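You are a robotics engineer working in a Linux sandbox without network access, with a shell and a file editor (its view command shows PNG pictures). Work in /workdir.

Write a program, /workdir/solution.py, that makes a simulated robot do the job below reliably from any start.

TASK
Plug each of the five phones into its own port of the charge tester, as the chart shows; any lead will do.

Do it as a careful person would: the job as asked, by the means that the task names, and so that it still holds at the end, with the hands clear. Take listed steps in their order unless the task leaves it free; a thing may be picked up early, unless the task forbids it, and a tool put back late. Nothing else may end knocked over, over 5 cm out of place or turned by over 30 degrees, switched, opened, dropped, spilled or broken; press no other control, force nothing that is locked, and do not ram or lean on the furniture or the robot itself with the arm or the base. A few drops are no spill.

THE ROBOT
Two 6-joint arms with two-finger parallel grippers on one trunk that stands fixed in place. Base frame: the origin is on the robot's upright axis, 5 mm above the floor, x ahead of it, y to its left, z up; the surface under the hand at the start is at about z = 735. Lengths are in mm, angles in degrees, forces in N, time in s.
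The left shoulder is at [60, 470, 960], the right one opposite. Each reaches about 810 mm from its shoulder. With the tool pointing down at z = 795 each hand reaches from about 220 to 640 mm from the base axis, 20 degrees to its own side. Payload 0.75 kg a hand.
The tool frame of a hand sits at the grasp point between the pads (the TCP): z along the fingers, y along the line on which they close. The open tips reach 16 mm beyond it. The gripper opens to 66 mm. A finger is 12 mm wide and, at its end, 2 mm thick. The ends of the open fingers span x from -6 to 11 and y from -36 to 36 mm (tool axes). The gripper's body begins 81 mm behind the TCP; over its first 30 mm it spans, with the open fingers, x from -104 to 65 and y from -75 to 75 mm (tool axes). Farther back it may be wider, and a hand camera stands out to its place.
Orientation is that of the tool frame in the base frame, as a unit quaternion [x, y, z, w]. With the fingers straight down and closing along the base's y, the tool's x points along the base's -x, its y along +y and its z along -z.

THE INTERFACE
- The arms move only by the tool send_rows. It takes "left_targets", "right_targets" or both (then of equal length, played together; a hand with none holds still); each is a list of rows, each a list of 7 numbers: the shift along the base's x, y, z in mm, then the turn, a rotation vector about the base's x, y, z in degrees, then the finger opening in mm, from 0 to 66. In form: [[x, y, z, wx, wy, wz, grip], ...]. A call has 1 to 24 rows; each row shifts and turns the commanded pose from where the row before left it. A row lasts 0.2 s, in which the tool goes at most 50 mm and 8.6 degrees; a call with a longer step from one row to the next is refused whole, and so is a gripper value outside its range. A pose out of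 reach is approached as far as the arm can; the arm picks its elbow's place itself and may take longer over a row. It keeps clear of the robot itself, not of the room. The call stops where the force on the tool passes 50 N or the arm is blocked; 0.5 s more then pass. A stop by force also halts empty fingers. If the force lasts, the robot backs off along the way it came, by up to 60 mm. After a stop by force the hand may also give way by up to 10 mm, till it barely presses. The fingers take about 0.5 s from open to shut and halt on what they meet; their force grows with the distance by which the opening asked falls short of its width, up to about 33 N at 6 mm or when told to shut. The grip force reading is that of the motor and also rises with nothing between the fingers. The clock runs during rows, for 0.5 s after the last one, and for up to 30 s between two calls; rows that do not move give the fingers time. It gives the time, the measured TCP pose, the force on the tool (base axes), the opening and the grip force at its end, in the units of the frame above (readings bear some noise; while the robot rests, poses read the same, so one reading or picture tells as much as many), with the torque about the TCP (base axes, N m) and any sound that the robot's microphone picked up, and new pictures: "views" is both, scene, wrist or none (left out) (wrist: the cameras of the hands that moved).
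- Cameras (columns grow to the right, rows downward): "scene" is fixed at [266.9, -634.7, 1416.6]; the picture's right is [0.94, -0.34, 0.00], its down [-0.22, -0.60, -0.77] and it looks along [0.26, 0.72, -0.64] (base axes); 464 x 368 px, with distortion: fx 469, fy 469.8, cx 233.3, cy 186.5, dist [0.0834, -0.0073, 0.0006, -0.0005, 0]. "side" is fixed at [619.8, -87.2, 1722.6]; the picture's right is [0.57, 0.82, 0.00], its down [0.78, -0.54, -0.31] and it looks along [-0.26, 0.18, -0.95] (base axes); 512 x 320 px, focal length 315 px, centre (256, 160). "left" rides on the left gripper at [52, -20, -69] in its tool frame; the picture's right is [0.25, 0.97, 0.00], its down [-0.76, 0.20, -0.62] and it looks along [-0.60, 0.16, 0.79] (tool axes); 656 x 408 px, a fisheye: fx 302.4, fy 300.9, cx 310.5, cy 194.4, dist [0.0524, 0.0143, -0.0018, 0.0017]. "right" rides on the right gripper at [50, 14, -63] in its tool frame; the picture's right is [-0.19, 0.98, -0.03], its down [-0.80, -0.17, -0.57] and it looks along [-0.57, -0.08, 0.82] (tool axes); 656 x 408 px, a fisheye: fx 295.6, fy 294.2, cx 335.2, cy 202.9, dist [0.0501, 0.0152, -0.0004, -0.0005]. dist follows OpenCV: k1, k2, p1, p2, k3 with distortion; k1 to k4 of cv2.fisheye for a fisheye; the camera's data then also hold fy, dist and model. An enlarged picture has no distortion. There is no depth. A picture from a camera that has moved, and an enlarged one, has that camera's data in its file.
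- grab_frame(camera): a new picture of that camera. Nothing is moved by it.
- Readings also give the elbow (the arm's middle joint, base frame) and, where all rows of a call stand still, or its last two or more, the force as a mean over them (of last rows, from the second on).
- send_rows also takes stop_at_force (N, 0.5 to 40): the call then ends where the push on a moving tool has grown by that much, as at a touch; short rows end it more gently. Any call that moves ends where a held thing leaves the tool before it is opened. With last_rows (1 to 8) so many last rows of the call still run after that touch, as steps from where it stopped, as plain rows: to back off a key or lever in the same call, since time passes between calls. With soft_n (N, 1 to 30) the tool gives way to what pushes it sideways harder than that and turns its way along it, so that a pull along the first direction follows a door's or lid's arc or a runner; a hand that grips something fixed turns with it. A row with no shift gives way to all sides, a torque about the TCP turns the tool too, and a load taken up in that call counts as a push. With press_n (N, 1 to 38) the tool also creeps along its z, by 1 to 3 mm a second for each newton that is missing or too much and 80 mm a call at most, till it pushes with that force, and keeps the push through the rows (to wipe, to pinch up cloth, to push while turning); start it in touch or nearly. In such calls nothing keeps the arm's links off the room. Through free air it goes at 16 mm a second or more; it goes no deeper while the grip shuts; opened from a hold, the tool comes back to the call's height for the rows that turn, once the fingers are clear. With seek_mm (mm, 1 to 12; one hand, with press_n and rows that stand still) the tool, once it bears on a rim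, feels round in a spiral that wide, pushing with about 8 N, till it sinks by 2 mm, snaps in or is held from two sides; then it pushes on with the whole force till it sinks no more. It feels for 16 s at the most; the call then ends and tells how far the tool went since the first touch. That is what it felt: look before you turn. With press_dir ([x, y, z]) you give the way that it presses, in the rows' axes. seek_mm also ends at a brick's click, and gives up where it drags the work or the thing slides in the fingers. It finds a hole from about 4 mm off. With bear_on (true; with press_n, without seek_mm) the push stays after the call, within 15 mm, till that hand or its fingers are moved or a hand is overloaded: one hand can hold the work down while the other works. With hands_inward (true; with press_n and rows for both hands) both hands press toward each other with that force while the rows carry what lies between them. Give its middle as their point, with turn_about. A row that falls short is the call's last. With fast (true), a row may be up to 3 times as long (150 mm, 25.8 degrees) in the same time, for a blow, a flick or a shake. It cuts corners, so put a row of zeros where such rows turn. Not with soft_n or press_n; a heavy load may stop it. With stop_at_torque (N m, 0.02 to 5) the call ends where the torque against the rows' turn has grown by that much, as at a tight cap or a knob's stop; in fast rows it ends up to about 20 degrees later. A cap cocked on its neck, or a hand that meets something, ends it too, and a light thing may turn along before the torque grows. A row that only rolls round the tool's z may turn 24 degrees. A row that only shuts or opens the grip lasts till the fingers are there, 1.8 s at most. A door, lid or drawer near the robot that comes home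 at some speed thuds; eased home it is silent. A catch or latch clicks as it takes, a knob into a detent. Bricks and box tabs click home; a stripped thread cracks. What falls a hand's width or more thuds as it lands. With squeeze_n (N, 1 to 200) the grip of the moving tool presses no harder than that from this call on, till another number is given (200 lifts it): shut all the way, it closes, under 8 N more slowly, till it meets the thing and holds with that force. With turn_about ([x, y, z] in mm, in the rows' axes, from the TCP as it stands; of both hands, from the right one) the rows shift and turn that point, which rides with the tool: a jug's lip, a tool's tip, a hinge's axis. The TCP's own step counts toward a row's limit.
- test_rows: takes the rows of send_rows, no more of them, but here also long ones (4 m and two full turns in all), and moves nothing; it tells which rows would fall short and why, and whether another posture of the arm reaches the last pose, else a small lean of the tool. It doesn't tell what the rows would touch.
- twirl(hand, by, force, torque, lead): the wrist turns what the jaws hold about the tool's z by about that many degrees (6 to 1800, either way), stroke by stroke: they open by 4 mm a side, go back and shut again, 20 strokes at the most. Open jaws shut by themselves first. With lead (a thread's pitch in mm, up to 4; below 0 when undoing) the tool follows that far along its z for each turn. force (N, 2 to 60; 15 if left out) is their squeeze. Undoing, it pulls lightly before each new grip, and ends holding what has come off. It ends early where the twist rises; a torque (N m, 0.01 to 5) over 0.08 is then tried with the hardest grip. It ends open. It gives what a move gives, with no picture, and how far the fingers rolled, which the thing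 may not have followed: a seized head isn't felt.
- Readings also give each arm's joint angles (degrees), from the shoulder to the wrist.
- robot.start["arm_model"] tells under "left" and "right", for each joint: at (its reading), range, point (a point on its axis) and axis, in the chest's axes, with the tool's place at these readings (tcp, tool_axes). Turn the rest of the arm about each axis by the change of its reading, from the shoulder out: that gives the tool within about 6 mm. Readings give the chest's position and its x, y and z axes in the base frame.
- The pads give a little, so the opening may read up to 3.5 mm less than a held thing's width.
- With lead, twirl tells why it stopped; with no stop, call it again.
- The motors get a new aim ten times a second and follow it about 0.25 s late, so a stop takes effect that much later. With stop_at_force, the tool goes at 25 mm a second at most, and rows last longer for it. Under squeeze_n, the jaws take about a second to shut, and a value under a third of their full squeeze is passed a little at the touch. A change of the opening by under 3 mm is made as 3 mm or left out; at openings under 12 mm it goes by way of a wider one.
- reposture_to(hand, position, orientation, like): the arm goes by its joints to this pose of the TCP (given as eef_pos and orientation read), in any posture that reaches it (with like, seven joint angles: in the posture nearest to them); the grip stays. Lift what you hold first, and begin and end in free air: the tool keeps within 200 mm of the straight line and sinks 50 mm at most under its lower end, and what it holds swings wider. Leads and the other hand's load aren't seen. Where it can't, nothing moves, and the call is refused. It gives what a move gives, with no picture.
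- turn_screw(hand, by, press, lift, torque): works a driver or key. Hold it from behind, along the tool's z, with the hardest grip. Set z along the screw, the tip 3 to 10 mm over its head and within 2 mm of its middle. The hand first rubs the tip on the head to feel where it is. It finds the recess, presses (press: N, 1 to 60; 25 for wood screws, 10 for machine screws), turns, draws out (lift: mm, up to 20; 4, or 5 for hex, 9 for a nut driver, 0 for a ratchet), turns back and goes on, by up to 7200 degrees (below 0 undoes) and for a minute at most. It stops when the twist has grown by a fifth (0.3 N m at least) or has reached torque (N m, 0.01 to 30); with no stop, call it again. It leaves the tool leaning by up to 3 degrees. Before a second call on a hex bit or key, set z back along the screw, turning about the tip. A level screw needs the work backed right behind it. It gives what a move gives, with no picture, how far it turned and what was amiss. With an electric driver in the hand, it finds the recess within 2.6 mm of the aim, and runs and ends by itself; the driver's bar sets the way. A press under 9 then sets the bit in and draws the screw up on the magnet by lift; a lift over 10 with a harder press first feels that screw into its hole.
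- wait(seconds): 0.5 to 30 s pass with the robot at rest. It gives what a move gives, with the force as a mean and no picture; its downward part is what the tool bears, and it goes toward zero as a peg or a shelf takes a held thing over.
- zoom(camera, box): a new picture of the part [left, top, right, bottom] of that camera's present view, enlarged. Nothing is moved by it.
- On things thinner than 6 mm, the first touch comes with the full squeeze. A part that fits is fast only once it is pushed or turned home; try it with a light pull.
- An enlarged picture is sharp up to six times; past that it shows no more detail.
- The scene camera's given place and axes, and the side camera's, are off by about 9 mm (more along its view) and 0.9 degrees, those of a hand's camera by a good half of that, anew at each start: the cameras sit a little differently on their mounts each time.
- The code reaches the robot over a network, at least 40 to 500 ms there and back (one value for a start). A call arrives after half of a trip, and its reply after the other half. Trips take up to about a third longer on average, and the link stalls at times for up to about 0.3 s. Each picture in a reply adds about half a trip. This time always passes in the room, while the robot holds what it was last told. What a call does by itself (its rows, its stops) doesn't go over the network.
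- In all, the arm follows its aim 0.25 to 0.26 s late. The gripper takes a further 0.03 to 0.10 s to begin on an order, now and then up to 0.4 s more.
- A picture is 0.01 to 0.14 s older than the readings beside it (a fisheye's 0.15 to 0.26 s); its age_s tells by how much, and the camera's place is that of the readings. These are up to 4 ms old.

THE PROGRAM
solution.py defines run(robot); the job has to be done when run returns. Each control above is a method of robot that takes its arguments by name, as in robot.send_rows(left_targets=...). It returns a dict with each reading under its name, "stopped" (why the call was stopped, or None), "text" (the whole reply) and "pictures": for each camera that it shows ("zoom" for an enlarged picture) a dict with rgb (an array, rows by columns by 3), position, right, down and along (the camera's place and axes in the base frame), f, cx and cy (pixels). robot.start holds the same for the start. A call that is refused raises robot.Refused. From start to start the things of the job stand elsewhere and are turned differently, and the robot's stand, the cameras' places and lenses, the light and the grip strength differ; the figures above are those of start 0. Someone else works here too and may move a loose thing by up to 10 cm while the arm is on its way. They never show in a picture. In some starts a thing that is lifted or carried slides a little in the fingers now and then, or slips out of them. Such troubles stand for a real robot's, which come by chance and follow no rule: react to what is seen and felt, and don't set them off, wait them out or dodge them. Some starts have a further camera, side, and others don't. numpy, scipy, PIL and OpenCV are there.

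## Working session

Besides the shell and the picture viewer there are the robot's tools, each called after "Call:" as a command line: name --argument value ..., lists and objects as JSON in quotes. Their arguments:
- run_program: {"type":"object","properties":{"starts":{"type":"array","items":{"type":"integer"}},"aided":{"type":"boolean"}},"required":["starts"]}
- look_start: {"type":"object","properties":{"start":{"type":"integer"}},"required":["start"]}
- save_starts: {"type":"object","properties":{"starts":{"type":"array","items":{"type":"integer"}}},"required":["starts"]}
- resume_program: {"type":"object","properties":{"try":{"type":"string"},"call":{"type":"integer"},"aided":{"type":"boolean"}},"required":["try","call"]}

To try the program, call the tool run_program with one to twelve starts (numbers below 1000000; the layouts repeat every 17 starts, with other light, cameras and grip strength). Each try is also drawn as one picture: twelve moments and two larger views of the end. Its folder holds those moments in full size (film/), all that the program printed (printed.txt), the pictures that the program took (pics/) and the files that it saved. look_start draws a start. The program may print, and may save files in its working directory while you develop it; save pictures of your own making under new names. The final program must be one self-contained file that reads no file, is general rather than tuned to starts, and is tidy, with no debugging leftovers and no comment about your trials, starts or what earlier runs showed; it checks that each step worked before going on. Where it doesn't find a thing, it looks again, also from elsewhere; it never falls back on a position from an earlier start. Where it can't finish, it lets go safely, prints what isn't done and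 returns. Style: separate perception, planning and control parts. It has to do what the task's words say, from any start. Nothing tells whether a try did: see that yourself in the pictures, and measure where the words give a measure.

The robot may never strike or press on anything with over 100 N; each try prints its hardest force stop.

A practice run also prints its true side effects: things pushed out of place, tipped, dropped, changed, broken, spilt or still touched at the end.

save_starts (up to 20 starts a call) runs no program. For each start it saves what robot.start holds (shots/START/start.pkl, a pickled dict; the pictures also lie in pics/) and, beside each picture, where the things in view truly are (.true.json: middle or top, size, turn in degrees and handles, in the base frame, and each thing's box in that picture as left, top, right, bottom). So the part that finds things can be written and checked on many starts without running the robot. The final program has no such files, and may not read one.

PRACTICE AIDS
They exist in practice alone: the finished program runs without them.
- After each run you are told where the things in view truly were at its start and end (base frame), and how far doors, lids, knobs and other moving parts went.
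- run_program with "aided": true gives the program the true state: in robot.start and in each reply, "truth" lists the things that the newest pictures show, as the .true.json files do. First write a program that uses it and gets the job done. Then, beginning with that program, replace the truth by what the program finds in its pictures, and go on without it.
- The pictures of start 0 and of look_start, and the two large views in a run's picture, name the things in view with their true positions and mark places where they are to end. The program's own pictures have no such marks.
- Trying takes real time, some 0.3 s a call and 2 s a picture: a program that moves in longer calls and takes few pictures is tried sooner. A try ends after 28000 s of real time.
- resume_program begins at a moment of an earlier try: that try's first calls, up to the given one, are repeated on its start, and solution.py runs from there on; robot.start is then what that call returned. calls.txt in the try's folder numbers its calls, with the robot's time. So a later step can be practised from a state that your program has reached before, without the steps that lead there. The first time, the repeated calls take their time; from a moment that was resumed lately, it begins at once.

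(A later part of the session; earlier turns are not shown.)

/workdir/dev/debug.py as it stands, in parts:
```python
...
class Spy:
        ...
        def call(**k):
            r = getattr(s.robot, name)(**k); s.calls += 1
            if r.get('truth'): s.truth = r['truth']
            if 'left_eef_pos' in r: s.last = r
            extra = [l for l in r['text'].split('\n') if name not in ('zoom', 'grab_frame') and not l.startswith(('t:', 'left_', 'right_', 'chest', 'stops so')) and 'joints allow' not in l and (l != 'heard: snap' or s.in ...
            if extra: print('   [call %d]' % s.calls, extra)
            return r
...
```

```bash
cd /workdir && cat src/f_arm.py && sed -n 1,60p src/g_survey.py && cat dev/debug.py dev/e12.py
```

```text
# ======================================================================================================================
# Control: one arm with its gripper and camera
# ======================================================================================================================

def camera_pose(picture):
    frame = pose(picture["position"])
    frame[:3, :3] = Rotation.from_matrix(np.array([picture[key] for key in ("right", "down", "along")]).T).as_matrix()
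    return frame


class Arm:
    """Moves a tool to true poses, making up for the sag and the friction of the soft joints."""
    STIFFNESS = np.radians([66, 265, 227, 78, 37, 10.4])
    FRICTION = np.array([0.135, 0.2, 0.48, 0.3, 0.26, 0.28])
    FRICTION_BY_LOAD = np.array([0, 0.08, 0, 0, 0, 0])
    SAG_BY_LOAD = np.array([0, 0.145, 0.15, 0.8, 0.3, 0])

    def __init__(self, robot, name):
        self.robot, self.name, self.side = robot, name, 1 if name == "left" else -1
        self.chain = Chain(robot.start["arm_model"][name], np.round(robot.start["chest position"]))
        self.model, self.heard = TrueArm(self.chain), ""
        self.take_in(robot.start)
        self.command, self.opening, self.parked = self.reading, 66.0, False
        self.learnt = np.zeros((2, 6))
        self.lens = robot.grab_frame(camera=name)["pictures"][name]
        self.given_mount = self.mount = inverse(self.reading) @ camera_pose(self.lens)

    def take_in(self, reply):
        """Note the readings; the pose refines the joint angles, which are rounded coarsely."""
        self.reading = pose(reply[self.name + "_eef_pos"])
        self.reading[:3, :3] = Rotation.from_quat(reply[self.name + "_orientation"]).as_matrix()
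        angles = np.array(reply[self.name + "_joint angles"])[Chain.JOINTS]
        self.angles = self.refined(angles, self.reading)
        self.width = reply[self.name + "_gripper_width"]
        self.force = np.linalg.norm(reply[self.name + "_contact_force"])
        self.heard += "".join(line for line in reply["text"].splitlines() if line.startswith("heard"))

    def refined(self, angles, *readings):
        trust = len(readings) / np.repeat([0.12, 0.06], 3) ** 2
        error = np.mean([difference(reading, self.chain.forward(angles)) for reading in readings], 0)
        jacobian = self.chain.jacobian(angles)
        weighted = jacobian.T * trust
        return angles + np.linalg.solve(weighted @ jacobian + np.eye(6) / 0.03 ** 2, weighted @ error)

    @property
    def tool(self):
        return self.model.tool(self.angles)

    @property
    def aim(self):
        """The joint angles that the motors are told to hold."""
        aim = self.chain.solve(self.command, self.angles)
        return self.angles if aim is None else aim

    def lead(self, angles, direction):
        """How far each motor's aim has to lie ahead of its joint while that moves in a given direction."""
        load = self.chain.weight(angles)
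        friction = self.FRICTION + self.FRICTION_BY_LOAD * np.abs(load) + self.learnt[1]
        return direction * friction - self.SAG_BY_LOAD * load + self.learnt[0]

    def give_up(self, reason):
        """The robot has dropped its command and holds the arm where it is."""
        self.command = self.chain.forward(self.angles + self.lead(self.angles, 0))
        raise Stopped(f"the {self.name} arm {reason}")

    def order(self, control, **arguments):
        try:
            reply = control(**arguments)
        except self.robot.Refused as refusal:
            raise Trouble(f"the {self.name} arm refused to move: {refusal}") from refusal
        self.take_in(reply)
        if reply["stopped"]:
            self.give_up(f"was {reply['stopped']}")

    def send(self, rows):
        self.parked = False
        for first in range(0, len(rows), 24):
            part = [[*map(float, row), float(self.opening)] for row in rows[first:first + 24]]
            self.order(self.robot.send_rows, **{self.name + "_targets": part})
            for row in part:
                place = self.command[:3, 3] + row[:3]
                self.command = pose(turn=row[3:6]) @ self.command
                self.command[:3, 3] = place

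    def drive(self, aims, rest=3):
        """Give the motors one aim after another, then let the arm settle."""
        frames = [self.command] + [self.chain.forward(aim) for aim in aims]
        rows = []
        for before, after in zip(frames, frames[1:]):
            row = difference(after, before)
            count = int(max(np.linalg.norm(row[:3]) / 45, np.linalg.norm(row[3:]) / 8)) + 1
            rows += [row / count] * count
        self.send(rows + [np.zeros(6)] * rest)

    def move(self, *targets, step=25.0):
        """Go through true poses along straight lines, by so many mm a row."""
        path = self.model.path(self.angles, targets, step)
        if path is None:
            raise Trouble(f"the {self.name} arm cannot reach")
        aims, lead, before = [], self.aim - self.angles, self.angles
        travel = np.zeros(6)
        for angles in path:
            change = angles - before
            travel = np.where(change * travel > 0, travel + change, change)
            lead = np.where(np.abs(travel) > 0.03, self.lead(angles, np.sign(travel)), lead)
            aims.append(angles + lead)
            before = angles
        self.drive(aims)
        if np.linalg.norm(difference(self.tool, targets[-1])) > 15:
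            self.give_up("did not get where it was sent")
        miss = np.clip(path[-1] - self.angles, -0.3, 0.3) * (np.abs(travel) > 0.3)
        self.learnt += 0.15 * np.array([miss, miss * np.sign(travel)])

    def grip(self, opening):
        self.opening = opening
        self.send([np.zeros(6)] * 3)

    def park(self):
        """Rise, go aside and tell the robot the commanded pose afresh, since rows can only shift it."""
        rest = pose((340, self.side * 380, 1040)) @ DOWN
        self.send([(-5, self.side * 5, 25, 0, 0, 0)] * int(np.ceil((900 - self.tool[2, 3]) / 25)))
        if self.model.path(self.angles, [rest], 35):
            self.move(rest, step=35)
        self.order(self.robot.reposture_to, hand=self.name, position=rest[:3, 3].tolist(), orientation=[0, 1, 0, 0],
                   like=self.robot.start[self.name + "_joint angles"])
        self.command, self.parked = rest, True

    def look(self, place, half):
        """An enlarged view of the square round a place that spans 2 * half pixels of the fisheye picture."""
        x, y, z = apply(inverse(self.tool @ self.mount), place)
        angle = np.arctan2(np.hypot(x, y), z)
        bent = angle * np.polyval([*self.lens["dist"][::-1], 1], angle ** 2) * unit(np.array([x, y]))
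        middle = bent * (self.lens["f"], self.lens["fy"]) + (self.lens["cx"], self.lens["cy"])
        u, v = (int(n) for n in np.clip(middle, half, np.array(self.lens["rgb"].shape[1::-1]) - half))
        picture = self.robot.zoom(camera=self.name, box=[u - half, v - half, u + half, v + half])["pictures"]["zoom"]
        self.angles = self.refined(self.angles, camera_pose(picture) @ inverse(self.given_mount))
        return View(picture, self.tool @ self.mount, self.tool)


class Glide:
    """Advances a tool along a line. No joint rests or turns back on the way, so its friction stays taken up, and
    what the tool is off at one halt can be made up for on the way to the next."""
    LEAST_RATE = np.array([0.012, 0.015, 0.025, 0.04, 0.04, 0.04])
    MOST_LAG = 6.6

    def __init__(self, arm, way, spot=CORNER):
        self.arm, self.way, self.spot = arm, np.array(way, float), spot
        self.trim, self.push = np.zeros(6), np.zeros(6)

    def solve(self, target, distance):
        angles = self.arm.model.solve(pose(self.way * distance) @ target, self.arm.angles, room=-1)
        if angles is None:
            raise Trouble(f"the {self.arm.name} arm cannot reach")
        return angles

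    def run(self, target, distance, direction, rows, push):
        goal = self.solve(target, distance) + self.extra * min(distance, 0)
        aims = np.linspace(self.goal + self.push, goal + push, rows + 1)[1:]
        self.push = 0
        self.arm.drive(aims + self.arm.lead(goal, direction * self.signs) + self.trim)
        self.goal, self.push = goal, push

    def back_off(self, target, distance, rows=4):
        """Take up a place so far short of a pose."""
        rates = self.solve(target, 0) - self.solve(target, -1)
        self.signs = np.where(rates < 0, -1, 1)
        self.extra = self.signs * np.maximum(self.LEAST_RATE - np.abs(rates), 0)
        self.goal = self.arm.angles
        self.run(target, -distance, -1, rows, 0)

    def advance(self, target, distance, rows=4, force=0):
        """Go on to so far beyond a pose, and push with a force (N) on what is met there."""
        torque = np.degrees(self.arm.chain.jacobian(self.arm.angles, self.spot)[:3]).T @ self.way * force / 1000
        self.run(target, distance, 1, rows, np.clip(torque / Arm.STIFFNESS, -self.MOST_LAG, self.MOST_LAG))

    def correct(self, share):
        self.trim += share * (self.goal - self.arm.angles)


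# ======================================================================================================================
# Control: looking round
# ======================================================================================================================

def calibrate_camera(arm):
    """Find the camera's true place on the hand from how it sees the fingers."""
    for x, y in ((300, 120), (260, 200), (340, 60), (240, 100)):
        arm.move(hand_pose((x, arm.side * y, TABLE_GUESS + 120), 0, 0))
        views, openings = [], []
        for opening in (26, 60):
            arm.grip(opening)
            views.append(arm.look(apply(arm.tool, (2, 0, 10)), 80 + opening))
            openings.append(arm.width)
        fit = find_fingers(views, openings)
        if fit.quality > 0.4:
            arm.mount, arm.opening = inverse(fit.frame) @ arm.mount, 66
            return
    raise Trouble(f"the {arm.name} camera does not make out its fingers")


def face(arm, place, heading, back, up, lean):
    """Bring the hand before a place, or as near to that as the arm reaches."""
    outward = np.degrees(np.arctan2(*(place - arm.chain.points[0])[1::-1]))
    for farther, part, less in ((0, 0, 0), (0, 0, 15), (0, 0.25, 0), (30, 0.3, 0), (60, 0.5, 0), (100, 0.65, 0),
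                                (150, 0.8, 0), (200, 0.85, 0), (260, 0.9, 0)):
        turned = heading + part * (outward - heading)
        stance = apply(level(place, turned), (-back - farther, 0, min(up + 0.4 * farther + 50 * part, 170)))
        target = hand_pose(stance, turned, lean - less)
        if arm.model.reaches(target):
            return arm.move(target)
    raise Trouble(f"the {arm.name} arm gets no view of {np.round(place)}")


def seek_tester(arms):
    """A first guess of the rig, from wherever one of the hands sees its ports."""
    for (x, y, heading), arm in itertools.product(((370, 70, 0), (390, 210, 10), (440, 80, -15), (310, 60, 0)), arms):
        arm.move(hand_pose((x, arm.side * y, TABLE_GUESS + 195), arm.side * heading, 38))
        ahead = level(arm.tool[:3, 3] * (1, 1, 0), arm.side * heading)
        ports = find_ports([arm.look(apply(ahead, (170, across, TABLE_GUESS + 40)), 110) for across in (-150, 0, 150)])
        arm.park()
        if ports:
            return Rig([each.model for each in arms], ports[0][1], ports[-1][1])
    raise Trouble("the tester's ports are nowhere to be seen")


def sight_ports(arm, rig):
    """Show an arm that is not yet calibrated all five ports, so that it cannot take one for another."""
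    for stance in ((130, 140, 30), (170, 150, 38), (110, 100, 33)):
        face(arm, rig.frame[:3, 3], heading_of(rig.frame), *stance)
        ports = find_ports([arm.look(rig.frame[:3, 3], 120)])
        if ports:
            for socket, (view, place) in zip(rig.ports, ports):
                rig.note(arm, view, socket, place)
            return rig.adjust()
    raise Trouble(f"the {arm.name} camera does not find the tester's ports")


def sight_sockets(arm, rig, place, spread):
    view = arm.look(place, 100)
    for socket in rig.sockets:


# ---- debugging layer
import pickle, time, traceback, sys
np.set_printoptions(precision=2, suppress=True, linewidth=220)
LOG = []
def nview(): return sum(l['kind'] == 'view' for l in LOG)
def truth_near(p):
    T=[t for t in SPY.truth or [] if 'plug' in t['name']]
    if not T: return ''
    t=min(T,key=lambda t:np.linalg.norm(np.array(t['centre'])-p)); return t['name'][:4],t['centre'],t['yaw']+90,t['tilt']
def hook(owner, name):
    def deco(f):
        if owner is None:
            old = globals()[name]; globals()[name] = lambda *a, **k: f(old, *a, **k)
        else:
            old = getattr(owner, name); setattr(owner, name, lambda *a, **k: f(old, *a, **k))
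    return deco
@hook(Arm, 'send')
def _(old, self, rows, **k):
    try: return old(self, rows, **k)
    finally: LOG.append(dict(kind='send', h=self.name, q=self.angles.copy(), aim=self.aim, width=self.width, F=SPY.last[self.name + '_contact_force'], M=SPY.last[self.name + '_wrist_torque'], ins=SPY.ins is not None, call=SPY.calls))
@hook(Arm, 'look')
def _(old, self, place, half):
    v = old(self, place, half); v.index = nview()
    LOG.append(dict(kind='view', h=self.name, q=self.angles.copy(), png=cv2.imencode('.jpg', v.rgb.astype(np.uint8), [cv2.IMWRITE_JPEG_QUALITY, 97, cv2.IMWRITE_JPEG_SAMPLING_FACTOR, cv2.IMWRITE_JPEG_SAMPLING_FACTOR_444])[1], f=v.focal, c=v.centre,
                    camera=v.camera, tool=v.tool, width=self.width, tag=sys._getframe(2).f_code.co_name, truth=SPY.truth, place=np.array(place), index=v.index, call=SPY.calls))
    return v
def logfit(what, v, plug, frame, **k): LOG.append(dict(kind='fit', what=what, view=v.index, k=plug.kind.name, col=plug.colour, frame=frame.copy(), scale=plug.scale, **k))
def rel(a, b): return difference(inverse(a) @ b, np.eye(4))
@hook(None, 'find_plugs')
def _(old, v, *a):
    P = old(v, *a)
    for p in P: logfit('top', v, p, p.frame, text='%s %.2f' % (p.colour[:3], p.merit), merit=p.merit)
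    print('  top', v.index, ' '.join('%s-%s:%.2f' % (p.colour[:3], p.kind.name[0], p.merit) for p in P)); return P
@hook(None, 'fit_plug')
def _(old, views, opening, plug, frame, spread):
    fit = old(views, opening, plug, frame, spread); SPY.fits.append(fit)
    return fit
@hook(None, 'find_lying_plug')
def _(old, views, opening, plug, spread):
    SPY.fits = []; f = old(views, opening, plug, spread); q = max(f.quality for f in SPY.fits)
    logfit('lying', views[-1], plug, plug.frame if f is None else f, text='%.2f' % q, q=q, prior=plug.frame); print('   lying', views[-1].index, 'q %.2f/%d' % (q, len(SPY.fits)), None if f is None else rel(plug.frame, f))
    return f
@hook(None, 'find_held_plug')
def _(old, v, opening, plug, hold):
    SPY.fits = []; h = old(v, opening, plug, hold); q = max(f.quality for f in SPY.fits)
    logfit('held', v, plug, v.tool @ (hold if h is None else h), prior=v.tool @ hold, text='%.2f' % q, q=q)
    print('   held', v.index, 'q %.2f/%d' % (q, len(SPY.fits)), None if h is None else rel(hold, h), truth_near(v.tool[:3, 3])); return h
@hook(None, 'find_seated_plug')
def _(old, v, socket, scale):
    seat = old(v, socket, scale); back = pose((-socket.kind.plug.half[0] * scale, 0, 0)); home = socket.frame @ back
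    logfit('seated', v, Plug(socket.kind, str(socket.lead), home, scale), socket.frame @ seat @ back if seat is not None else home, home=home, socket=socket.frame)
    print('   seat', v.index, socket.name, None if seat is None else difference(seat, np.eye(4)), is_home(seat, socket.presses)); return seat
@hook(Grasp, 'land')
def _(old, g):
    try: old(g)
    finally: print('   landed %.1f' % (apply(g.arm.tool, CORNER)[2] - g.rig.table), 'miss', (inverse(g.plug.frame)[:3, :3] @ (apply(g.arm.tool, CORNER) - apply(g.pinch.landing(g.rig.table), CORNER)))[:2], 'plug z %.1f' % (g.plug.place[2] - g.plug.half[2] - g.rig.table))
@hook(Grasp, 'close')
def _(old, g, **k):
    try: old(g, **k)
    finally: print('   width', g.arm.width, 'excess %.2f' % (g.arm.width + PAD_GIVE - g.pinch.width))
@hook(Insertion, 'locate')
def _(old, s, v, *a):
    m = s.mouth.copy(); r = old(s, v, *a); print('   mouth', v.index, r, rel(m, s.mouth)[:3]); return r
@hook(Insertion, 'touch')
def _(old, s):
    SPY.ins = s; SPY.trail = []; t = old(s); print('   touch aim', (inverse(s.mouth) @ t @ s.tip)[1:3, 3], ' '.join(SPY.trail)); SPY.trail = []; return t
@hook(Insertion, 'press')
def _(old, s, *a):
    SPY.ins = s; SPY.trail = []; r = None
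    try: r = old(s, *a); return r
    finally: print('   press', r, ' '.join(SPY.trail)); SPY.ins = None
@hook(Glide, 'advance')
def _(old, g, *a, **k):
    old(g, *a, **k)
    if SPY.ins: SPY.trail.append(('%dN' % k['force'] if k.get('force') else '') + '(%.1f %.1f %.1f)' % tuple(SPY.ins.offset) + '*' * ('snap' in SPY.last['text']))
@hook(Job, 'carry_out')
def _(old, job, s):
    p = s.pinch; SPY.ins = None
    R = lambda F: '(%d,%d,%d)' % (*apply(inverse(job.rig.frame), F[:3, 3])[:2], wrap(heading_of(F) - heading_of(job.rig.frame)))
    print('STEP', job.steps, 'c%d v%d' % (SPY.calls, nview()), str(p.plug)[:-5], '%.2f' % p.plug.merit, R(p.plug.frame), s.arm.name[0], '%s@%d' % (p.part, p.spot[0, 3]), 'lean', p.lean, p.gaps.round(), 'cost %.1f' % s.cost, '->',
          s.socket.name.replace('the phone for port', 'phone') if s.rest is None else 'REST' + R(s.rest))
    b = job.bench
    LOG.append(dict(kind='step', n=job.steps, marks=b.marks.astype(np.float32), hanging={job.rig.sockets.index(k): v for k, v in b.hanging.items()}, leads=[k.lead for k in job.rig.sockets],
                    plugs=[dict(k=q.kind.name, colour=q.colour, frame=q.frame, scale=q.scale, merit=q.merit, cord=q.cord, marks=q.marks.astype(np.float32)) for q in b.loose_plugs()],
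                    arrow=[(p.plug.frame @ p.spot)[:3, 3], s.socket.frame[:3, 3] if s.goal is None else apply(s.goal, CORNER)], moves=dict(job.planner.moves)))
    old(job, s)
class Spy:
    def __init__(s, robot): s.robot = robot; s.start = robot.start; s.Refused = robot.Refused; s.truth = robot.start.get('truth'); s.last = robot.start; s.calls = 0; s.ins = None; s.fits = []
    def __getattr__(s, name):
        def call(**k):
            r = getattr(s.robot, name)(**k); s.calls += 1
            if r.get('truth'): s.truth = r['truth']
            if 'left_eef_pos' in r: s.last = r
            extra = [l for l in r['text'].split('\n') if name not in ('zoom', 'grab_frame') and not l.startswith(('t:', 'left_', 'right_', 'chest', 'stops so')) and 'joints allow' not in l and (l != 'heard: snap' or s.ins is None or r['stopped'])]
            if extra: print('   [call %d]' % s.calls, extra)
            return r
        return call
def run(robot):
    global SPY
    SPY = Spy(robot); t = time.time()
    try: body(SPY)
    except Exception: traceback.print_exc(file=sys.stdout)
    finally: pickle.dump(({k: v for k, v in robot.start.items() if k != 'pictures'}, LOG), open('log.pkl', 'wb'))
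    print('calls', SPY.calls, 'real %.0f cpu %.0f sim %.0f' % (time.time() - t, time.process_time(), SPY.last['t']))
    print(' ' * 3000)
def body(robot):
    arms=[Arm(robot,'left'),Arm(robot,'right')]
    for a in arms: a.park()
    job=Job(arms); rig=job.rig
    print('rig',rig.values[:7],'table %.1f'%rig.table,'chart',[int(apply(inverse(rig.frame),p.frame[:3,3])[1]) for _,p in job.pairs])
    LOG.append(dict(kind='rig',values=rig.values,errors=[a.model.errors for a in arms],mounts=[a.mount for a in arms]))
    job.finish()
    for a in arms: a.park()
    print('RESULT empty',[s.name for s in rig.sockets if not s.home],'steps',job.steps,'sweeps',job.sweeps,[(a.lead,b.lead) for a,b in job.pairs])
```

```bash
cd /workdir && cat tmp/t45.py | head -40; python3 tmp/t45.py 'runs/020_*' | cut -c1-260 | head -70
```

```text
import re,glob,sys,numpy as np
ok={'slim':[],'wide':[]}
for d in sorted(glob.glob('/workdir/runs/'+sys.argv[1])):
    for b in open(d+'/printed.txt').read().split('STEP ')[1:]:
        h=b.split('\n')[0]; b=b.split('   seat ')[0]
        P=re.findall(r'touch aim \[(.*?)\] (.*)\n(?:.*call.*\n)*   press (\w+) (.*)',b)
        if not P: continue
        k='slim' if ' slim ' in h else 'wide'
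        T=[(int(f),*map(float,p.split())) for f,p in re.findall(r'(\d+)N\((.*?)\)',P[0][3])]
        if P[0][2]=='True':
            if len(T)>1: ok[k].append((T[-1][0],T[-2][1],T[-1][1],T[0][1]))
        else:
            M=re.findall(r'mouth \d+ (\w+) \[(.*?)\]',b); H=re.findall(r'held \d+ q \S+ \[(.*?)\]',b)
            print(d.split('start')[1],h.split()[0],k,re.search(r' ([lr]) body\S+ lean (\d+)',h).group(0)[1:].replace('body@',''),P[0][1].split(') ')[-1],' '.join('%d:%.1f'%t[:2] for t in T),'yz',T[-1][2:] if T else '','| n',len(P),P[-1][2][0],'dx',[m[1].split()[0] if m[0]=='True' else '?' for m in M[1:4]],'pitch',[x.split()[4] for x in H[:3]])
for k in ok:
    O=np.array(ok[k]); print(k,len(O),'forces',np.unique(O[:,0],return_counts=True),'stall',np.percentile(O[:,1],[0,10,50,90,100]),'home',np.percentile(O[:,2],[0,10,50,90,100]))Traceback (most recent call last):
  File "/workdir/tmp/t45.py", line 16, in <module>
    O=np.array(ok[k]); print(k,len(O),'forces',np.unique(O[:,0],return_counts=True),'stall',np.percentile(O[:,1],[0,10,50,90,100]),'home',np.percentile(O[:,2],[0,10,50,90,100]))
                                                         ~^^^^^
IndexError: too many indices for array: array is 1-dimensional, but 2 were indexed
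```

```bash
cd /workdir && python3 tmp/t45.py '020_*' | cut -c1-230 | head -70
```

```text
100 12 slim r 0 lean 34 (0.8 1.1 -0.2) 3:1.4 8:1.3 yz (1.9, -0.9) | n 3 T dx ['0.77', '-1.46'] pitch ['-1.95', '-0.06', '-4.77']
85 0 slim r -3 lean 28 (0.6 0.9 -0.2) 3:2.1 3:2.2 8:2.4 13:2.7 yz (1.7, -0.4) | n 2 T dx ['-1.1'] pitch ['0.15', '-0.21']
85 9 slim l -3 lean 28 (-0.3 -0.5 -0.1) 3:0.9 8:1.0 yz (-1.1, -0.5) | n 3 T dx ['1.41', '0.36'] pitch ['-0.15', '1.03', '-0.12']
85 10 slim l -3 lean 28 (-0.5 -1.0 -0.6) 3:1.3 3:1.6 8:2.1 yz (-1.0, -0.7) | n 3 T dx ['1.3', '0.79'] pitch ['1.42', '-0.09', '-0.02']
85 11 slim l -7 lean 10 (0.5 0.2 -0.8) 3:2.4 3:2.8 8:3.1 13:3.5 18:3.6 yz (-0.6, -1.8) | n 7 T dx ['?', '?', '?'] pitch ['-1.12', '0.34', '0.7']
86 9 slim l -3 lean 28 (0.7 -1.5 0.2) 3:0.9 8:1.1 yz (-1.4, -0.1) | n 3 T dx ['?', '?', '?'] pitch ['0.19', '0.03', '-0.18']
86 12 slim l -3 lean 16 (0.6 -0.6 -0.5) 3:2.5 3:2.5 8:2.8 13:3.0 18:3.2 yz (-2.0, -1.3) | n 3 T dx ['?', '1.57', '?'] pitch ['-0.86', '-1.53', '2.38']
88 9 wide r 0 lean 28 (1.2 1.8 -0.6) 3:1.3 8:1.6 yz (1.5, -0.8) | n 2 T dx ['0.58'] pitch ['-0.09', '0.12']
92 0 slim r -3 lean 28 (0.3 0.9 -0.0) 3:1.5 3:1.6 8:1.7 yz (1.0, -0.2) | n 3 T dx ['?', '?', '-2.35'] pitch ['0.99', '0.03', '0.01']
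92 1 slim r -3 lean 28 (0.2 0.9 -0.4) 3:1.5 3:1.5 8:1.7 yz (1.2, -0.5) | n 4 F dx ['1.05', '?', '?'] pitch ['1.88', '-0.18', '-1.99']
92 2 slim r -3 lean 34 (-9.8 2.4 -4.6) 3:-8.5 yz (3.0, -8.2) | n 3 N dx ['?', '?', '?'] pitch ['1.19', '-5.6', '-8.68']
92 3 slim r -3 lean 28 (-6.1 1.7 0.5) 3:-3.6 3:-3.1 8:-0.8 8:0.2 yz (1.6, -1.8) | n 2 F dx ['?', '?', '?'] pitch ['-0.48', '-3.73', '-10.07']
92 24 slim r -3 lean 34 (-9.1 1.9 -3.2) 3:-8.2 yz (2.0, -6.1) | n 7 F dx ['?', '?', '?'] pitch ['-2.97', '-3.32', '-4.39']
92 28 slim r -3 lean 16 (-3.9 4.2 -0.5) 3:-2.7 yz (5.1, 0.2) | n 7 F dx ['?', '?', '?'] pitch ['1.07', '-0.24', '-1.23']
94 5 slim l -3 lean 28 (0.5 -1.5 -0.2) 3:1.4 8:1.6 yz (-1.9, -0.3) | n 3 T dx ['0.8', '-5.94'] pitch ['0.36', '-0.1', '-0.2']
94 6 wide l -3 lean 34 (0.8 -1.6 -0.0) 3:1.0 8:1.0 yz (-4.2, -1.1) | n 2 T dx ['0.38'] pitch ['0.07', '-0.05']
94 7 slim l -3 lean 28 (0.7 -0.5 -0.6) 3:3.3 3:3.4 8:3.7 13:3.8 18:3.8 yz (-1.4, -1.2) | n 3 T dx ['?', '?', '-7.08'] pitch ['0.91', '-0.14', '-1.32']
94 13 wide r -3 lean 28 (-5.1 4.0 -2.4) 3:-5.1 yz (4.5, -2.7) | n 7 F dx ['-3.2', '-1.73', '-0.2'] pitch ['0.03', '0.03', '-0.23']
94 14 wide r -3 lean 34 (-4.1 2.0 -1.7) 3:-4.2 8:-4.1 yz (2.2, -2.0) | n 3 T dx ['-3.14', '-0.5'] pitch ['0.22', '-0.12', '-0.07']
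95 4 slim r -3 lean 28 (-0.8 0.2 0.0) 3:0.4 8:2.0 8:2.1 yz (1.7, -0.3) | n 3 T dx ['?', '?', '-1.53'] pitch ['1.34', '0.15', '-0.73']
95 10 wide r -3 lean 28 (0.9 0.2 -0.9) 3:2.3 3:2.3 8:2.6 13:2.6 yz (2.1, -2.4) | n 3 T dx ['?', '1.41', '-0.29'] pitch ['9.38', '-6.4', '-0.98']
95 12 wide r -3 lean 28 (-0.2 0.5 0.9) 3:1.7 3:2.6 8:5.3 8:5.3 13:5.6 18:6.2 23:6.2 28:7.2 yz (0.6, 0.7) | n 1 F dx [] pitch ['-0.01', '3.64']
96 3 slim l -3 lean 34 (-0.2 -1.7 0.2) 3:-0.1 8:0.4 yz (-1.0, 0.1) | n 3 T dx ['0.09', '0.25'] pitch ['0.46', '-0.12', '0.06']
96 9 slim l 0 lean 45 (-1.0 -1.5 0.6) 3:-0.5 8:0.1 yz (-0.9, -0.5) | n 6 T dx ['-0.47', '-0.94', '0.21'] pitch ['0.27', '-2.59', '-1.54']
97 16 slim r -3 lean 45 (2.7 1.5 -0.1) 3:12.2 yz (-4.8, 0.5) | n 2 F dx ['3.5'] pitch ['-1.97', '-0.39', '1.92']
98 0 slim r -3 lean 28 (-0.5 0.8 -0.4) 3:0.8 3:0.9 8:1.6 yz (0.5, -0.6) | n 6 F dx ['0.83', '-0.61', '-0.1'] pitch ['1.72', '1.39', '-0.14']
98 1 slim r -3 lean 22 (-0.3 1.0 -0.4) 3:0.9 3:0.9 8:1.5 yz (1.1, -0.9) | n 2 T dx ['?', '?'] pitch ['0.96', '-0.92']
98 8 slim l -3 lean 28 (1.2 -2.0 -1.3) 3:1.3 8:1.6 yz (-3.1, -2.0) | n 4 F dx ['0.66', '?', '?'] pitch ['1.54', '-0.15', '-1.27']
98 18 slim l -3 lean 16 (1.2 0.2 0.4) 3:9.2 3:17.3 yz (2.5, 3.0) | n 1 F dx ['?'] pitch ['2.74', '0.11']
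98 21 wide l 0 lean 22 (0.1 -0.3 -0.4) 3:1.3 8:1.4 yz (-0.7, -0.3) | n 2 T dx ['0.57'] pitch ['-2.17', '-0.1']
98 37 slim r 0 lean 22 (-0.3 1.3 -0.6) 3:-0.1 8:0.1 yz (1.9, -0.9) | n 7 T dx ['-0.39', '-0.58', '-0.9'] pitch ['1.67', '0.19', '0.05']
99 6 wide l -3 lean 40 (0.5 -1.4 -1.0) 3:0.8 8:1.0 yz (-1.3, -0.4) | n 3 T dx ['0.59', '0.2'] pitch ['0.58', '-0.33', '-0.02']
99 14 slim l -3 lean 28 (0.2 -0.2 0.0) 3:1.3 8:2.0 yz (-0.4, 0.0) | n 4 F dx ['?', '?', '?'] pitch ['0.17', '0.03', '-0.26']
99 15 slim l -3 lean 34 (0.4 -1.0 -0.1) 3:8.8 yz (7.9, 1.9) | n 5 F dx ['4.01', '10.48', '17.44'] pitch ['-0.24', '0.01', '0.03']
99 17 wide r -3 lean 28 (1.2 0.7 -0.3) 3:2.2 8:2.3 yz (1.1, -0.6) | n 3 T dx ['0.76', '0.35'] pitch ['-0.16', '0.25', '-0.03']
slim 40 forces (array([ 8., 13., 18.]), array([24, 15,  1])) stall [ 1.3   2.6   3.65  6.51 11.3 ] home [ 5.3   6.83  8.    9.77 13.3 ]
wide 53 forces (array([ 8., 13., 18.]), array([22, 28,  3])) stall [ 3.2   4.88  6.3   8.58 10.2 ] home [ 8.8   9.12 10.3  11.   12.5 ]
```

```bash
cd /workdir && cat > tmp/t46.py <<'E'
import re,glob,sys,numpy as np
np.set_printoptions(precision=2,suppress=True,linewidth=200)
D={}
for d in sorted(sum([glob.glob('/workdir/runs/'+g) for g in sys.argv[1:]],[])):
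    for b in open(d+'/printed.txt').read().split('STEP ')[1:]:
        h=b.split('\n')[0]; b=b.split('   seat ')[0]
        P=re.findall(r'touch aim \[(.*?)\] (.*)\n(?:.*call.*\n)*   press (\w+) (.*)',b)
        if not P: continue
        k='slim' if ' slim ' in h else 'wide'
        arm=re.search(r' ([lr]) body',h).group(1)
        T=np.array([[*map(float,p.split())] for p in re.findall(r'\((.*?)\)',P[0][1])])
        if len(T)!=3 or T[2,0]<-3: continue
        if arm=='l': T[:,1]*=-1
        D.setdefault((k,P[0][2]),[]).append(T.ravel())
for k,v in sorted(D.items()):
    v=np.array(v); print(k,len(v)); print('  mean',v.mean(0)); print('  sd  ',v.std(0))
E
python3 tmp/t46.py '020_*'; python3 tmp/t46.py '019_*'; grep -h -A3 'touch aim' runs/020_start90/printed.txt | grep -E 'touch|press' | cut -c1-200 | head -24
```

```text
('slim', 'False') 22
  mean [-8.43  0.72 -0.32 -3.69  0.15  0.18  0.3   0.92 -0.23]
  sd   [0.88 0.81 0.85 0.59 0.59 0.5  0.79 0.58 0.41]
('slim', 'True') 40
  mean [-8.26  0.41 -0.13 -3.71 -0.12 -0.12  0.57  0.28 -0.31]
  sd   [0.67 0.72 0.73 0.63 0.76 0.59 0.54 0.64 0.41]
('wide', 'False') 7
  mean [-8.24  1.14  0.54 -3.44  0.03  0.33  0.64  0.93 -0.33]
  sd   [0.92 1.13 0.72 0.54 0.71 0.76 0.5  0.61 0.59]
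('wide', 'True') 53
  mean [-8.38  0.54  0.09 -3.67  0.26 -0.    0.92  0.17 -0.31]
  sd   [0.66 0.76 0.8  0.62 0.7  0.54 0.46 0.52 0.46]
('slim', 'False') 10
  mean [-8.52  1.02  0.14 -3.69  0.01 -0.18  0.77  0.32 -0.28]
  sd   [0.57 0.76 0.85 0.5  0.57 0.63 1.05 0.98 0.55]
('slim', 'True') 27
  mean [-8.64  0.2  -0.56 -3.69  0.03 -0.17  1.11  0.08 -0.39]
  sd   [0.61 0.92 0.97 0.55 0.62 0.47 0.56 0.51 0.49]
('wide', 'False') 3
  mean [-7.97 -0.83 -0.23 -4.23  1.13  0.2   1.23  0.57 -0.1 ]
  sd   [0.97 0.86 0.37 0.46 0.57 0.24 0.17 1.13 0.37]
('wide', 'None') 1
  mean [-8.6 -0.9 -0.3 -3.5  0.3  0.1  1.7 -0.6 -0.4]
  sd   [0. 0. 0. 0. 0. 0. 0. 0. 0.]
('wide', 'True') 27
  mean [-8.55 -0.05 -0.28 -3.61  0.1   0.1   1.08  0.39 -0.33]
  sd   [0.83 0.96 1.01 0.61 0.67 0.55 0.46 0.62 0.46]
   touch aim [-0. -0.] (-7.7 1.0 0.7) (-3.7 -0.6 -0.1) (-0.2 -0.5 -0.2)
   press True 3N(2.1 -0.4 -0.3) 3N(2.5 -0.3 -0.6) 8N(3.6 0.0 -0.7) 13N(8.2 -0.2 -0.5)* (7.8 0.2 -0.3)
   touch aim [ 0. -0.] (-7.7 0.3 -0.5) (-4.3 1.6 -0.3) (0.9 -0.2 -0.7)
   press True 3N(2.3 0.1 -0.6) 3N(3.3 0.2 -0.8) 8N(5.2 -0.2 -0.9) 8N(5.7 -0.2 -1.0) 13N(10.5 -0.6 -0.8)* (10.0 0.1 -0.9)
   touch aim [-0. -0.] (-9.3 0.8 -0.5) (-2.5 0.5 0.1) (0.6 -0.6 -0.5)
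   press True 3N(2.4 -0.7 -0.9) 3N(3.3 -0.5 -0.6) 8N(5.3 -0.7 -1.0) 8N(5.4 -0.7 -1.1) 13N(10.7 -1.0 -0.8)* (10.1 -0.3 -0.7)
   touch aim [ 0. -0.] (-9.1 -0.3 0.3) (-3.6 0.4 -0.0) (1.6 0.7 -0.4)
   press True 3N(4.9 0.0 -0.6) 3N(4.9 0.1 -0.6) 8N(5.2 -0.2 -0.6) 13N(10.4 -1.1 2.1)* (10.5 -0.3 -0.6)
   touch aim [0. 0.] (-8.3 -2.5 -1.0) (-3.6 0.9 0.8) (0.3 -0.0 0.1)
   press True 3N(2.6 -0.3 0.1) 3N(4.0 -0.3 0.1) 3N(4.5 -0.2 0.1) 8N(7.9 -0.2 0.0)* (7.1 0.2 -0.1)
   touch aim [ 0. -0.] (-7.6 -0.9 -0.8) (-3.6 -0.6 0.3) (0.7 -0.2 -0.2)
   press True 3N(2.9 -0.5 -0.3) 3N(3.5 -0.2 0.1) 8N(5.5 0.1 0.1) 8N(9.9 0.2 -0.0)* (9.9 -0.1 -0.3)
   touch aim [-0. -0.] (-6.2 -0.4 0.6) (-3.6 -0.0 0.5) (0.5 -0.1 0.3)
   press True 3N(2.6 -0.5 0.2) 3N(3.4 -0.4 -0.1) 8N(7.0 -0.4 0.2)* (6.8 -0.5 0.3)
   touch aim [0. 0.] (-7.6 0.1 1.5) (-3.4 -0.9 -0.1) (0.7 -0.9 -0.2)
   press True 3N(3.0 -0.2 -0.3) 3N(3.7 0.1 -0.3) 8N(7.8 0.1 -0.0) 8N(10.0 0.1 -0.1)* (9.8 -0.1 -0.3)
   touch aim [0. 0.] (-7.9 -0.3 0.2) (-4.3 -0.5 -0.2) (0.2 -0.8 -0.1)
   press True 3N(2.1 -0.9 0.0) 3N(2.8 -0.7 -0.1) 8N(7.2 -0.5 0.2)* (7.1 -0.6 0.0)
   touch aim [-0. -0.] (-8.2 1.7 0.2) (-3.0 0.1 -0.2) (0.9 -0.9 0.4)
   press True 3N(1.3 -0.9 -0.2) 8N(4.6 0.4 -0.5) 8N(6.8 -0.3 -0.1) 8N(8.8 -0.1 -0.0)* (8.6 -0.3 -0.2)
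```

```bash
cd /workdir && cp -r src src_v3 && sed -n 1,112p src/a_geometry.py && sed -n 95,131p src/g_survey.py && cat tmp/sub.py tmp/lib.py
```

```text
"""Plug five phones into the ports of a charge tester, as its chart shows.

Lengths are in mm, angles in degrees and forces in N. A pose is a 4 x 4 matrix. The x axis of a plug's or a
socket's pose points the way in which the plug goes in, and its z axis points up.
"""
import collections
import contextlib
import functools
import itertools
from dataclasses import dataclass, replace

import cv2
import numpy as np
from scipy.ndimage import maximum_filter
from scipy.optimize import least_squares, linear_sum_assignment
from scipy.spatial import ConvexHull, KDTree
from scipy.spatial.transform import Rotation


class Trouble(Exception):
    """A step did not work."""


class Stopped(Trouble):
    """An arm did not follow its rows to their end."""


class NotThere(Trouble):
    """A closer look does not show what was seen from afar."""


# ======================================================================================================================
# Geometry
# ======================================================================================================================

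def unit(v):
    return v / (np.linalg.norm(v, axis=-1, keepdims=True) + 1e-12)


def rotation(vector):
    return Rotation.from_rotvec(np.array(vector, float), degrees=True).as_matrix()


def pose(place=(0, 0, 0), turn=(0, 0, 0)):
    result = np.eye(4)
    result[:3, :3], result[:3, 3] = cv2.Rodrigues(np.radians(np.array(turn, float)))[0], place
    return result


def level(place, heading):
    return pose(place, (0, 0, heading))


def raised(frame, height):
    return pose((0, 0, height)) @ frame


def bearing(vector):
    return np.degrees(np.arctan2(vector[..., 1], vector[..., 0]))


def heading_of(frame):
    return bearing(frame[:, 0])


def wrap(angle):
    return (angle + 180) % 360 - 180


def apply(frame, points):
    return np.asarray(points, float) @ frame[:3, :3].T + frame[:3, 3]


def inverse(frame):
    return np.linalg.inv(frame)


def difference(to, start):
    """The shift and the rotation vector that lead from one pose to another."""
    turn = Rotation.from_matrix(to[:3, :3] @ start[:3, :3].T).as_rotvec(degrees=True)
    return np.r_[to[:3, 3] - start[:3, 3], turn]


def grid(*axes):
    return np.stack(np.meshgrid(*axes, indexing="ij"), -1).reshape(-1, len(axes)).astype(float)


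DOWN = pose(turn=(0, 180, 0))
CORNER = np.array([8.0, 0, 16])


def hand_pose(place, heading, lean):
    """The pose of a tool whose fingers lean ahead and have their lowest corners to either side of a place."""
    return level(place, heading) @ pose(turn=(0, -lean, 0)) @ DOWN @ pose(-CORNER)


class Solid:
    """A convex body, given by its corners."""

    def __init__(self, corners):
        self.planes = np.unique(ConvexHull(corners).equations.round(6), axis=0)

    def hides(self, eye, points, margins=0):
        normals, offsets = self.planes[:, :3], self.planes[:, 3] - np.reshape(margins, (-1, 1))
        rate = (points - eye) @ normals.T
        crossing = -(normals @ eye + offsets) / np.where(np.abs(rate) < 1e-9, 1e-9, rate)
        enters = np.where(rate < 0, crossing, 0).max(1)
        leaves = np.where(rate < 0, np.inf, crossing).min(1)
        return enters < np.minimum(leaves, 1)

    def distance(self, points):
        return (points @ self.planes[:, :3].T + self.planes[:, 3]).max(-1)
    for stance, arm in itertools.product(((70, 50, 30), (100, 110, 18)), arms):
        if len(rig.phones) < 5:
            sight_phones(arm, rig, colours, stance)
            arm.park()
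    if len(rig.phones) < 5:
        raise Trouble(f"only {len(rig.phones)} phones are to be seen")
    for arm in arms:
        for phone in [phone for phone in rig.phones if apply(inverse(rig.frame), phone.frame[:3, 3])[1] * arm.side > 0]:
            for turn, back, up, lean in ((-20, 60, 70, 12), (15, 45, 20, 30)):
                face(arm, phone.frame[:3, 3], heading_of(rig.frame) + arm.side * turn, back, up, lean)
                sight_sockets(arm, rig, phone.frame[:3, 3], 3)
        arm.park()
    return rig, colours


def sight_chart(arms, rig):
    for (across, height), arm in itertools.product(((60, 290), (180, 250), (-100, 330)), arms):
        place = apply(rig.frame, (220, across, 110))
        face(arm, place, heading_of(rig.frame), 290, height - 150, 55)
        swatches = read_chart(arm.look(place, 130))
        arm.park()
        if swatches:
            return swatches
    raise Trouble("the chart cannot be read")


def look_down(arm, place, height, half):
    """A view of the table round a place, from nearly straight above."""
    for back, turn in itertools.product((0.3, 0.45, 0.6), (0, 25, 50, -30)):
        heading = -arm.side * turn
        target = hand_pose(apply(level(place, heading), (45 - back * height, 0, height - 80)), heading, 0)
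        if arm.model.reaches(target):
            arm.move(target)
            return arm.look(place, half)
    raise Trouble(f"the {arm.name} arm gets no view of {np.round(place)}")


def sub(f,a,b,n=1):
    f='/workdir/'+f; s=open(f).read(); assert s.count(a)>=1,('missing',a); assert n==0 or s.count(a)==n,('count',s.count(a),a); open(f,'w').write(s.replace(a,b))

def cut(f,a,b,new):
    f='/workdir/'+f; s=open(f).read(); i=s.index(a); j=s.index(b,i) if b else len(s); open(f,'w').write(s[:i]+new+s[j:])
import pickle,sys,glob,time
sys.path.insert(0,'/workdir/tmp')
from mont import mont
import types
_src=''.join(open(f).read() for f in sorted(glob.glob('/workdir/src/[a-y]_*.py')))
open('/workdir/tmp/sol.py','w').write(_src)
from sol import *
import sol
np.set_printoptions(precision=2,suppress=True,linewidth=200)
def picview(pic):
    T=np.eye(4); T[:3,:3]=np.array([pic['right'],pic['down'],pic['along']]).T; T[:3,3]=pic['position']
    return View(pic,T)
def bgr(view,gamma=1): return np.ascontiguousarray((255*(view.rgb[:,:,::-1]/255)**gamma).astype(np.uint8))
def draw(im,view,shape,frame,scale=1,col=(0,0,255),text=None):
    px=view.trace(shape,frame,scale)[1]
    for u,v in px: cv2.circle(im,(int(round(u*8)),int(round(v*8))),6,col,-1,cv2.LINE_AA,3)
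    if text: cv2.putText(im,text,(int(px[:,0].max())+2,int(px[:,1].mean())),0,.45,col,1,cv2.LINE_AA)
def load(run):
    st,log=pickle.load(open(glob.glob('/workdir/runs/%s/log.pkl'%run)[0],'rb')); return st,log
def logview(l,model=None):
    v=View(dict(rgb=cv2.imdecode(l['png'],1),f=l['f'],cx=l['c'][0],cy=l['c'][1]),l['camera'],l['tool'])
    if model is not None:
        v.tool=model.tool(l['q']); v.camera=v.tool@inverse(l['tool'])@l['camera']
    return v
class Fake:
    def __init__(s,st,log,h):
        s.name=h; s.side=1 if h=='left' else -1; s.chain=Chain(st['arm_model'][h],np.array([0,0,960.])); s.model=TrueArm(s.chain)
        s.L=[l for l in log if l['kind']=='view' and l['h']==h]; s.i=0; s.angles=s.L[0]['q']; s.mount=inverse(s.L[0]['tool'])@s.L[0]['camera']; s.width=66
    tool=property(lambda s:s.model.tool(s.angles))
    def move(s,*a,**k): pass
    park=grip=move
    def look(s,place,half):
        l=s.L[s.i]; s.i+=1; s.angles=l['q']; s.width=l['width']; v=logview(l); v.tool=s.tool; v.camera=s.tool@s.mount; v.l=l; return v
def resid(rig): return np.array([ (lambda T,a:T[:3,:3]@a.T@a@(apply(inverse(T),s.frame[:3,3])-e))(m.tool(q),unit(a)) for m,q,s,e,a in rig.sightings])
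def logrig(st,log):
    r=[l for l in log if l['kind']=='rig'][0]; M=[TrueArm(Chain(st['arm_model'][h],np.array([0,0,960.]))) for h in ('left','right')]
    for m,e in zip(M,r['errors']): m.errors=e
    rig=Rig(M,np.array([0,1,0.]),np.zeros(3)); [rig.add_phone(0) for _ in range(5)]; rig.values=r['values']; rig.lay_out(); return rig
def trueplugs(truth):
    out=[];col=None
    for t in truth:
        if 'charging lead' in t['name']: col=t['name'].split()[0].replace('teal','green')
        if 'plug' in t['name']: out.append((col,t['name'].split()[0],np.array(t['centre']),t['yaw']+90,t))
    return out
```

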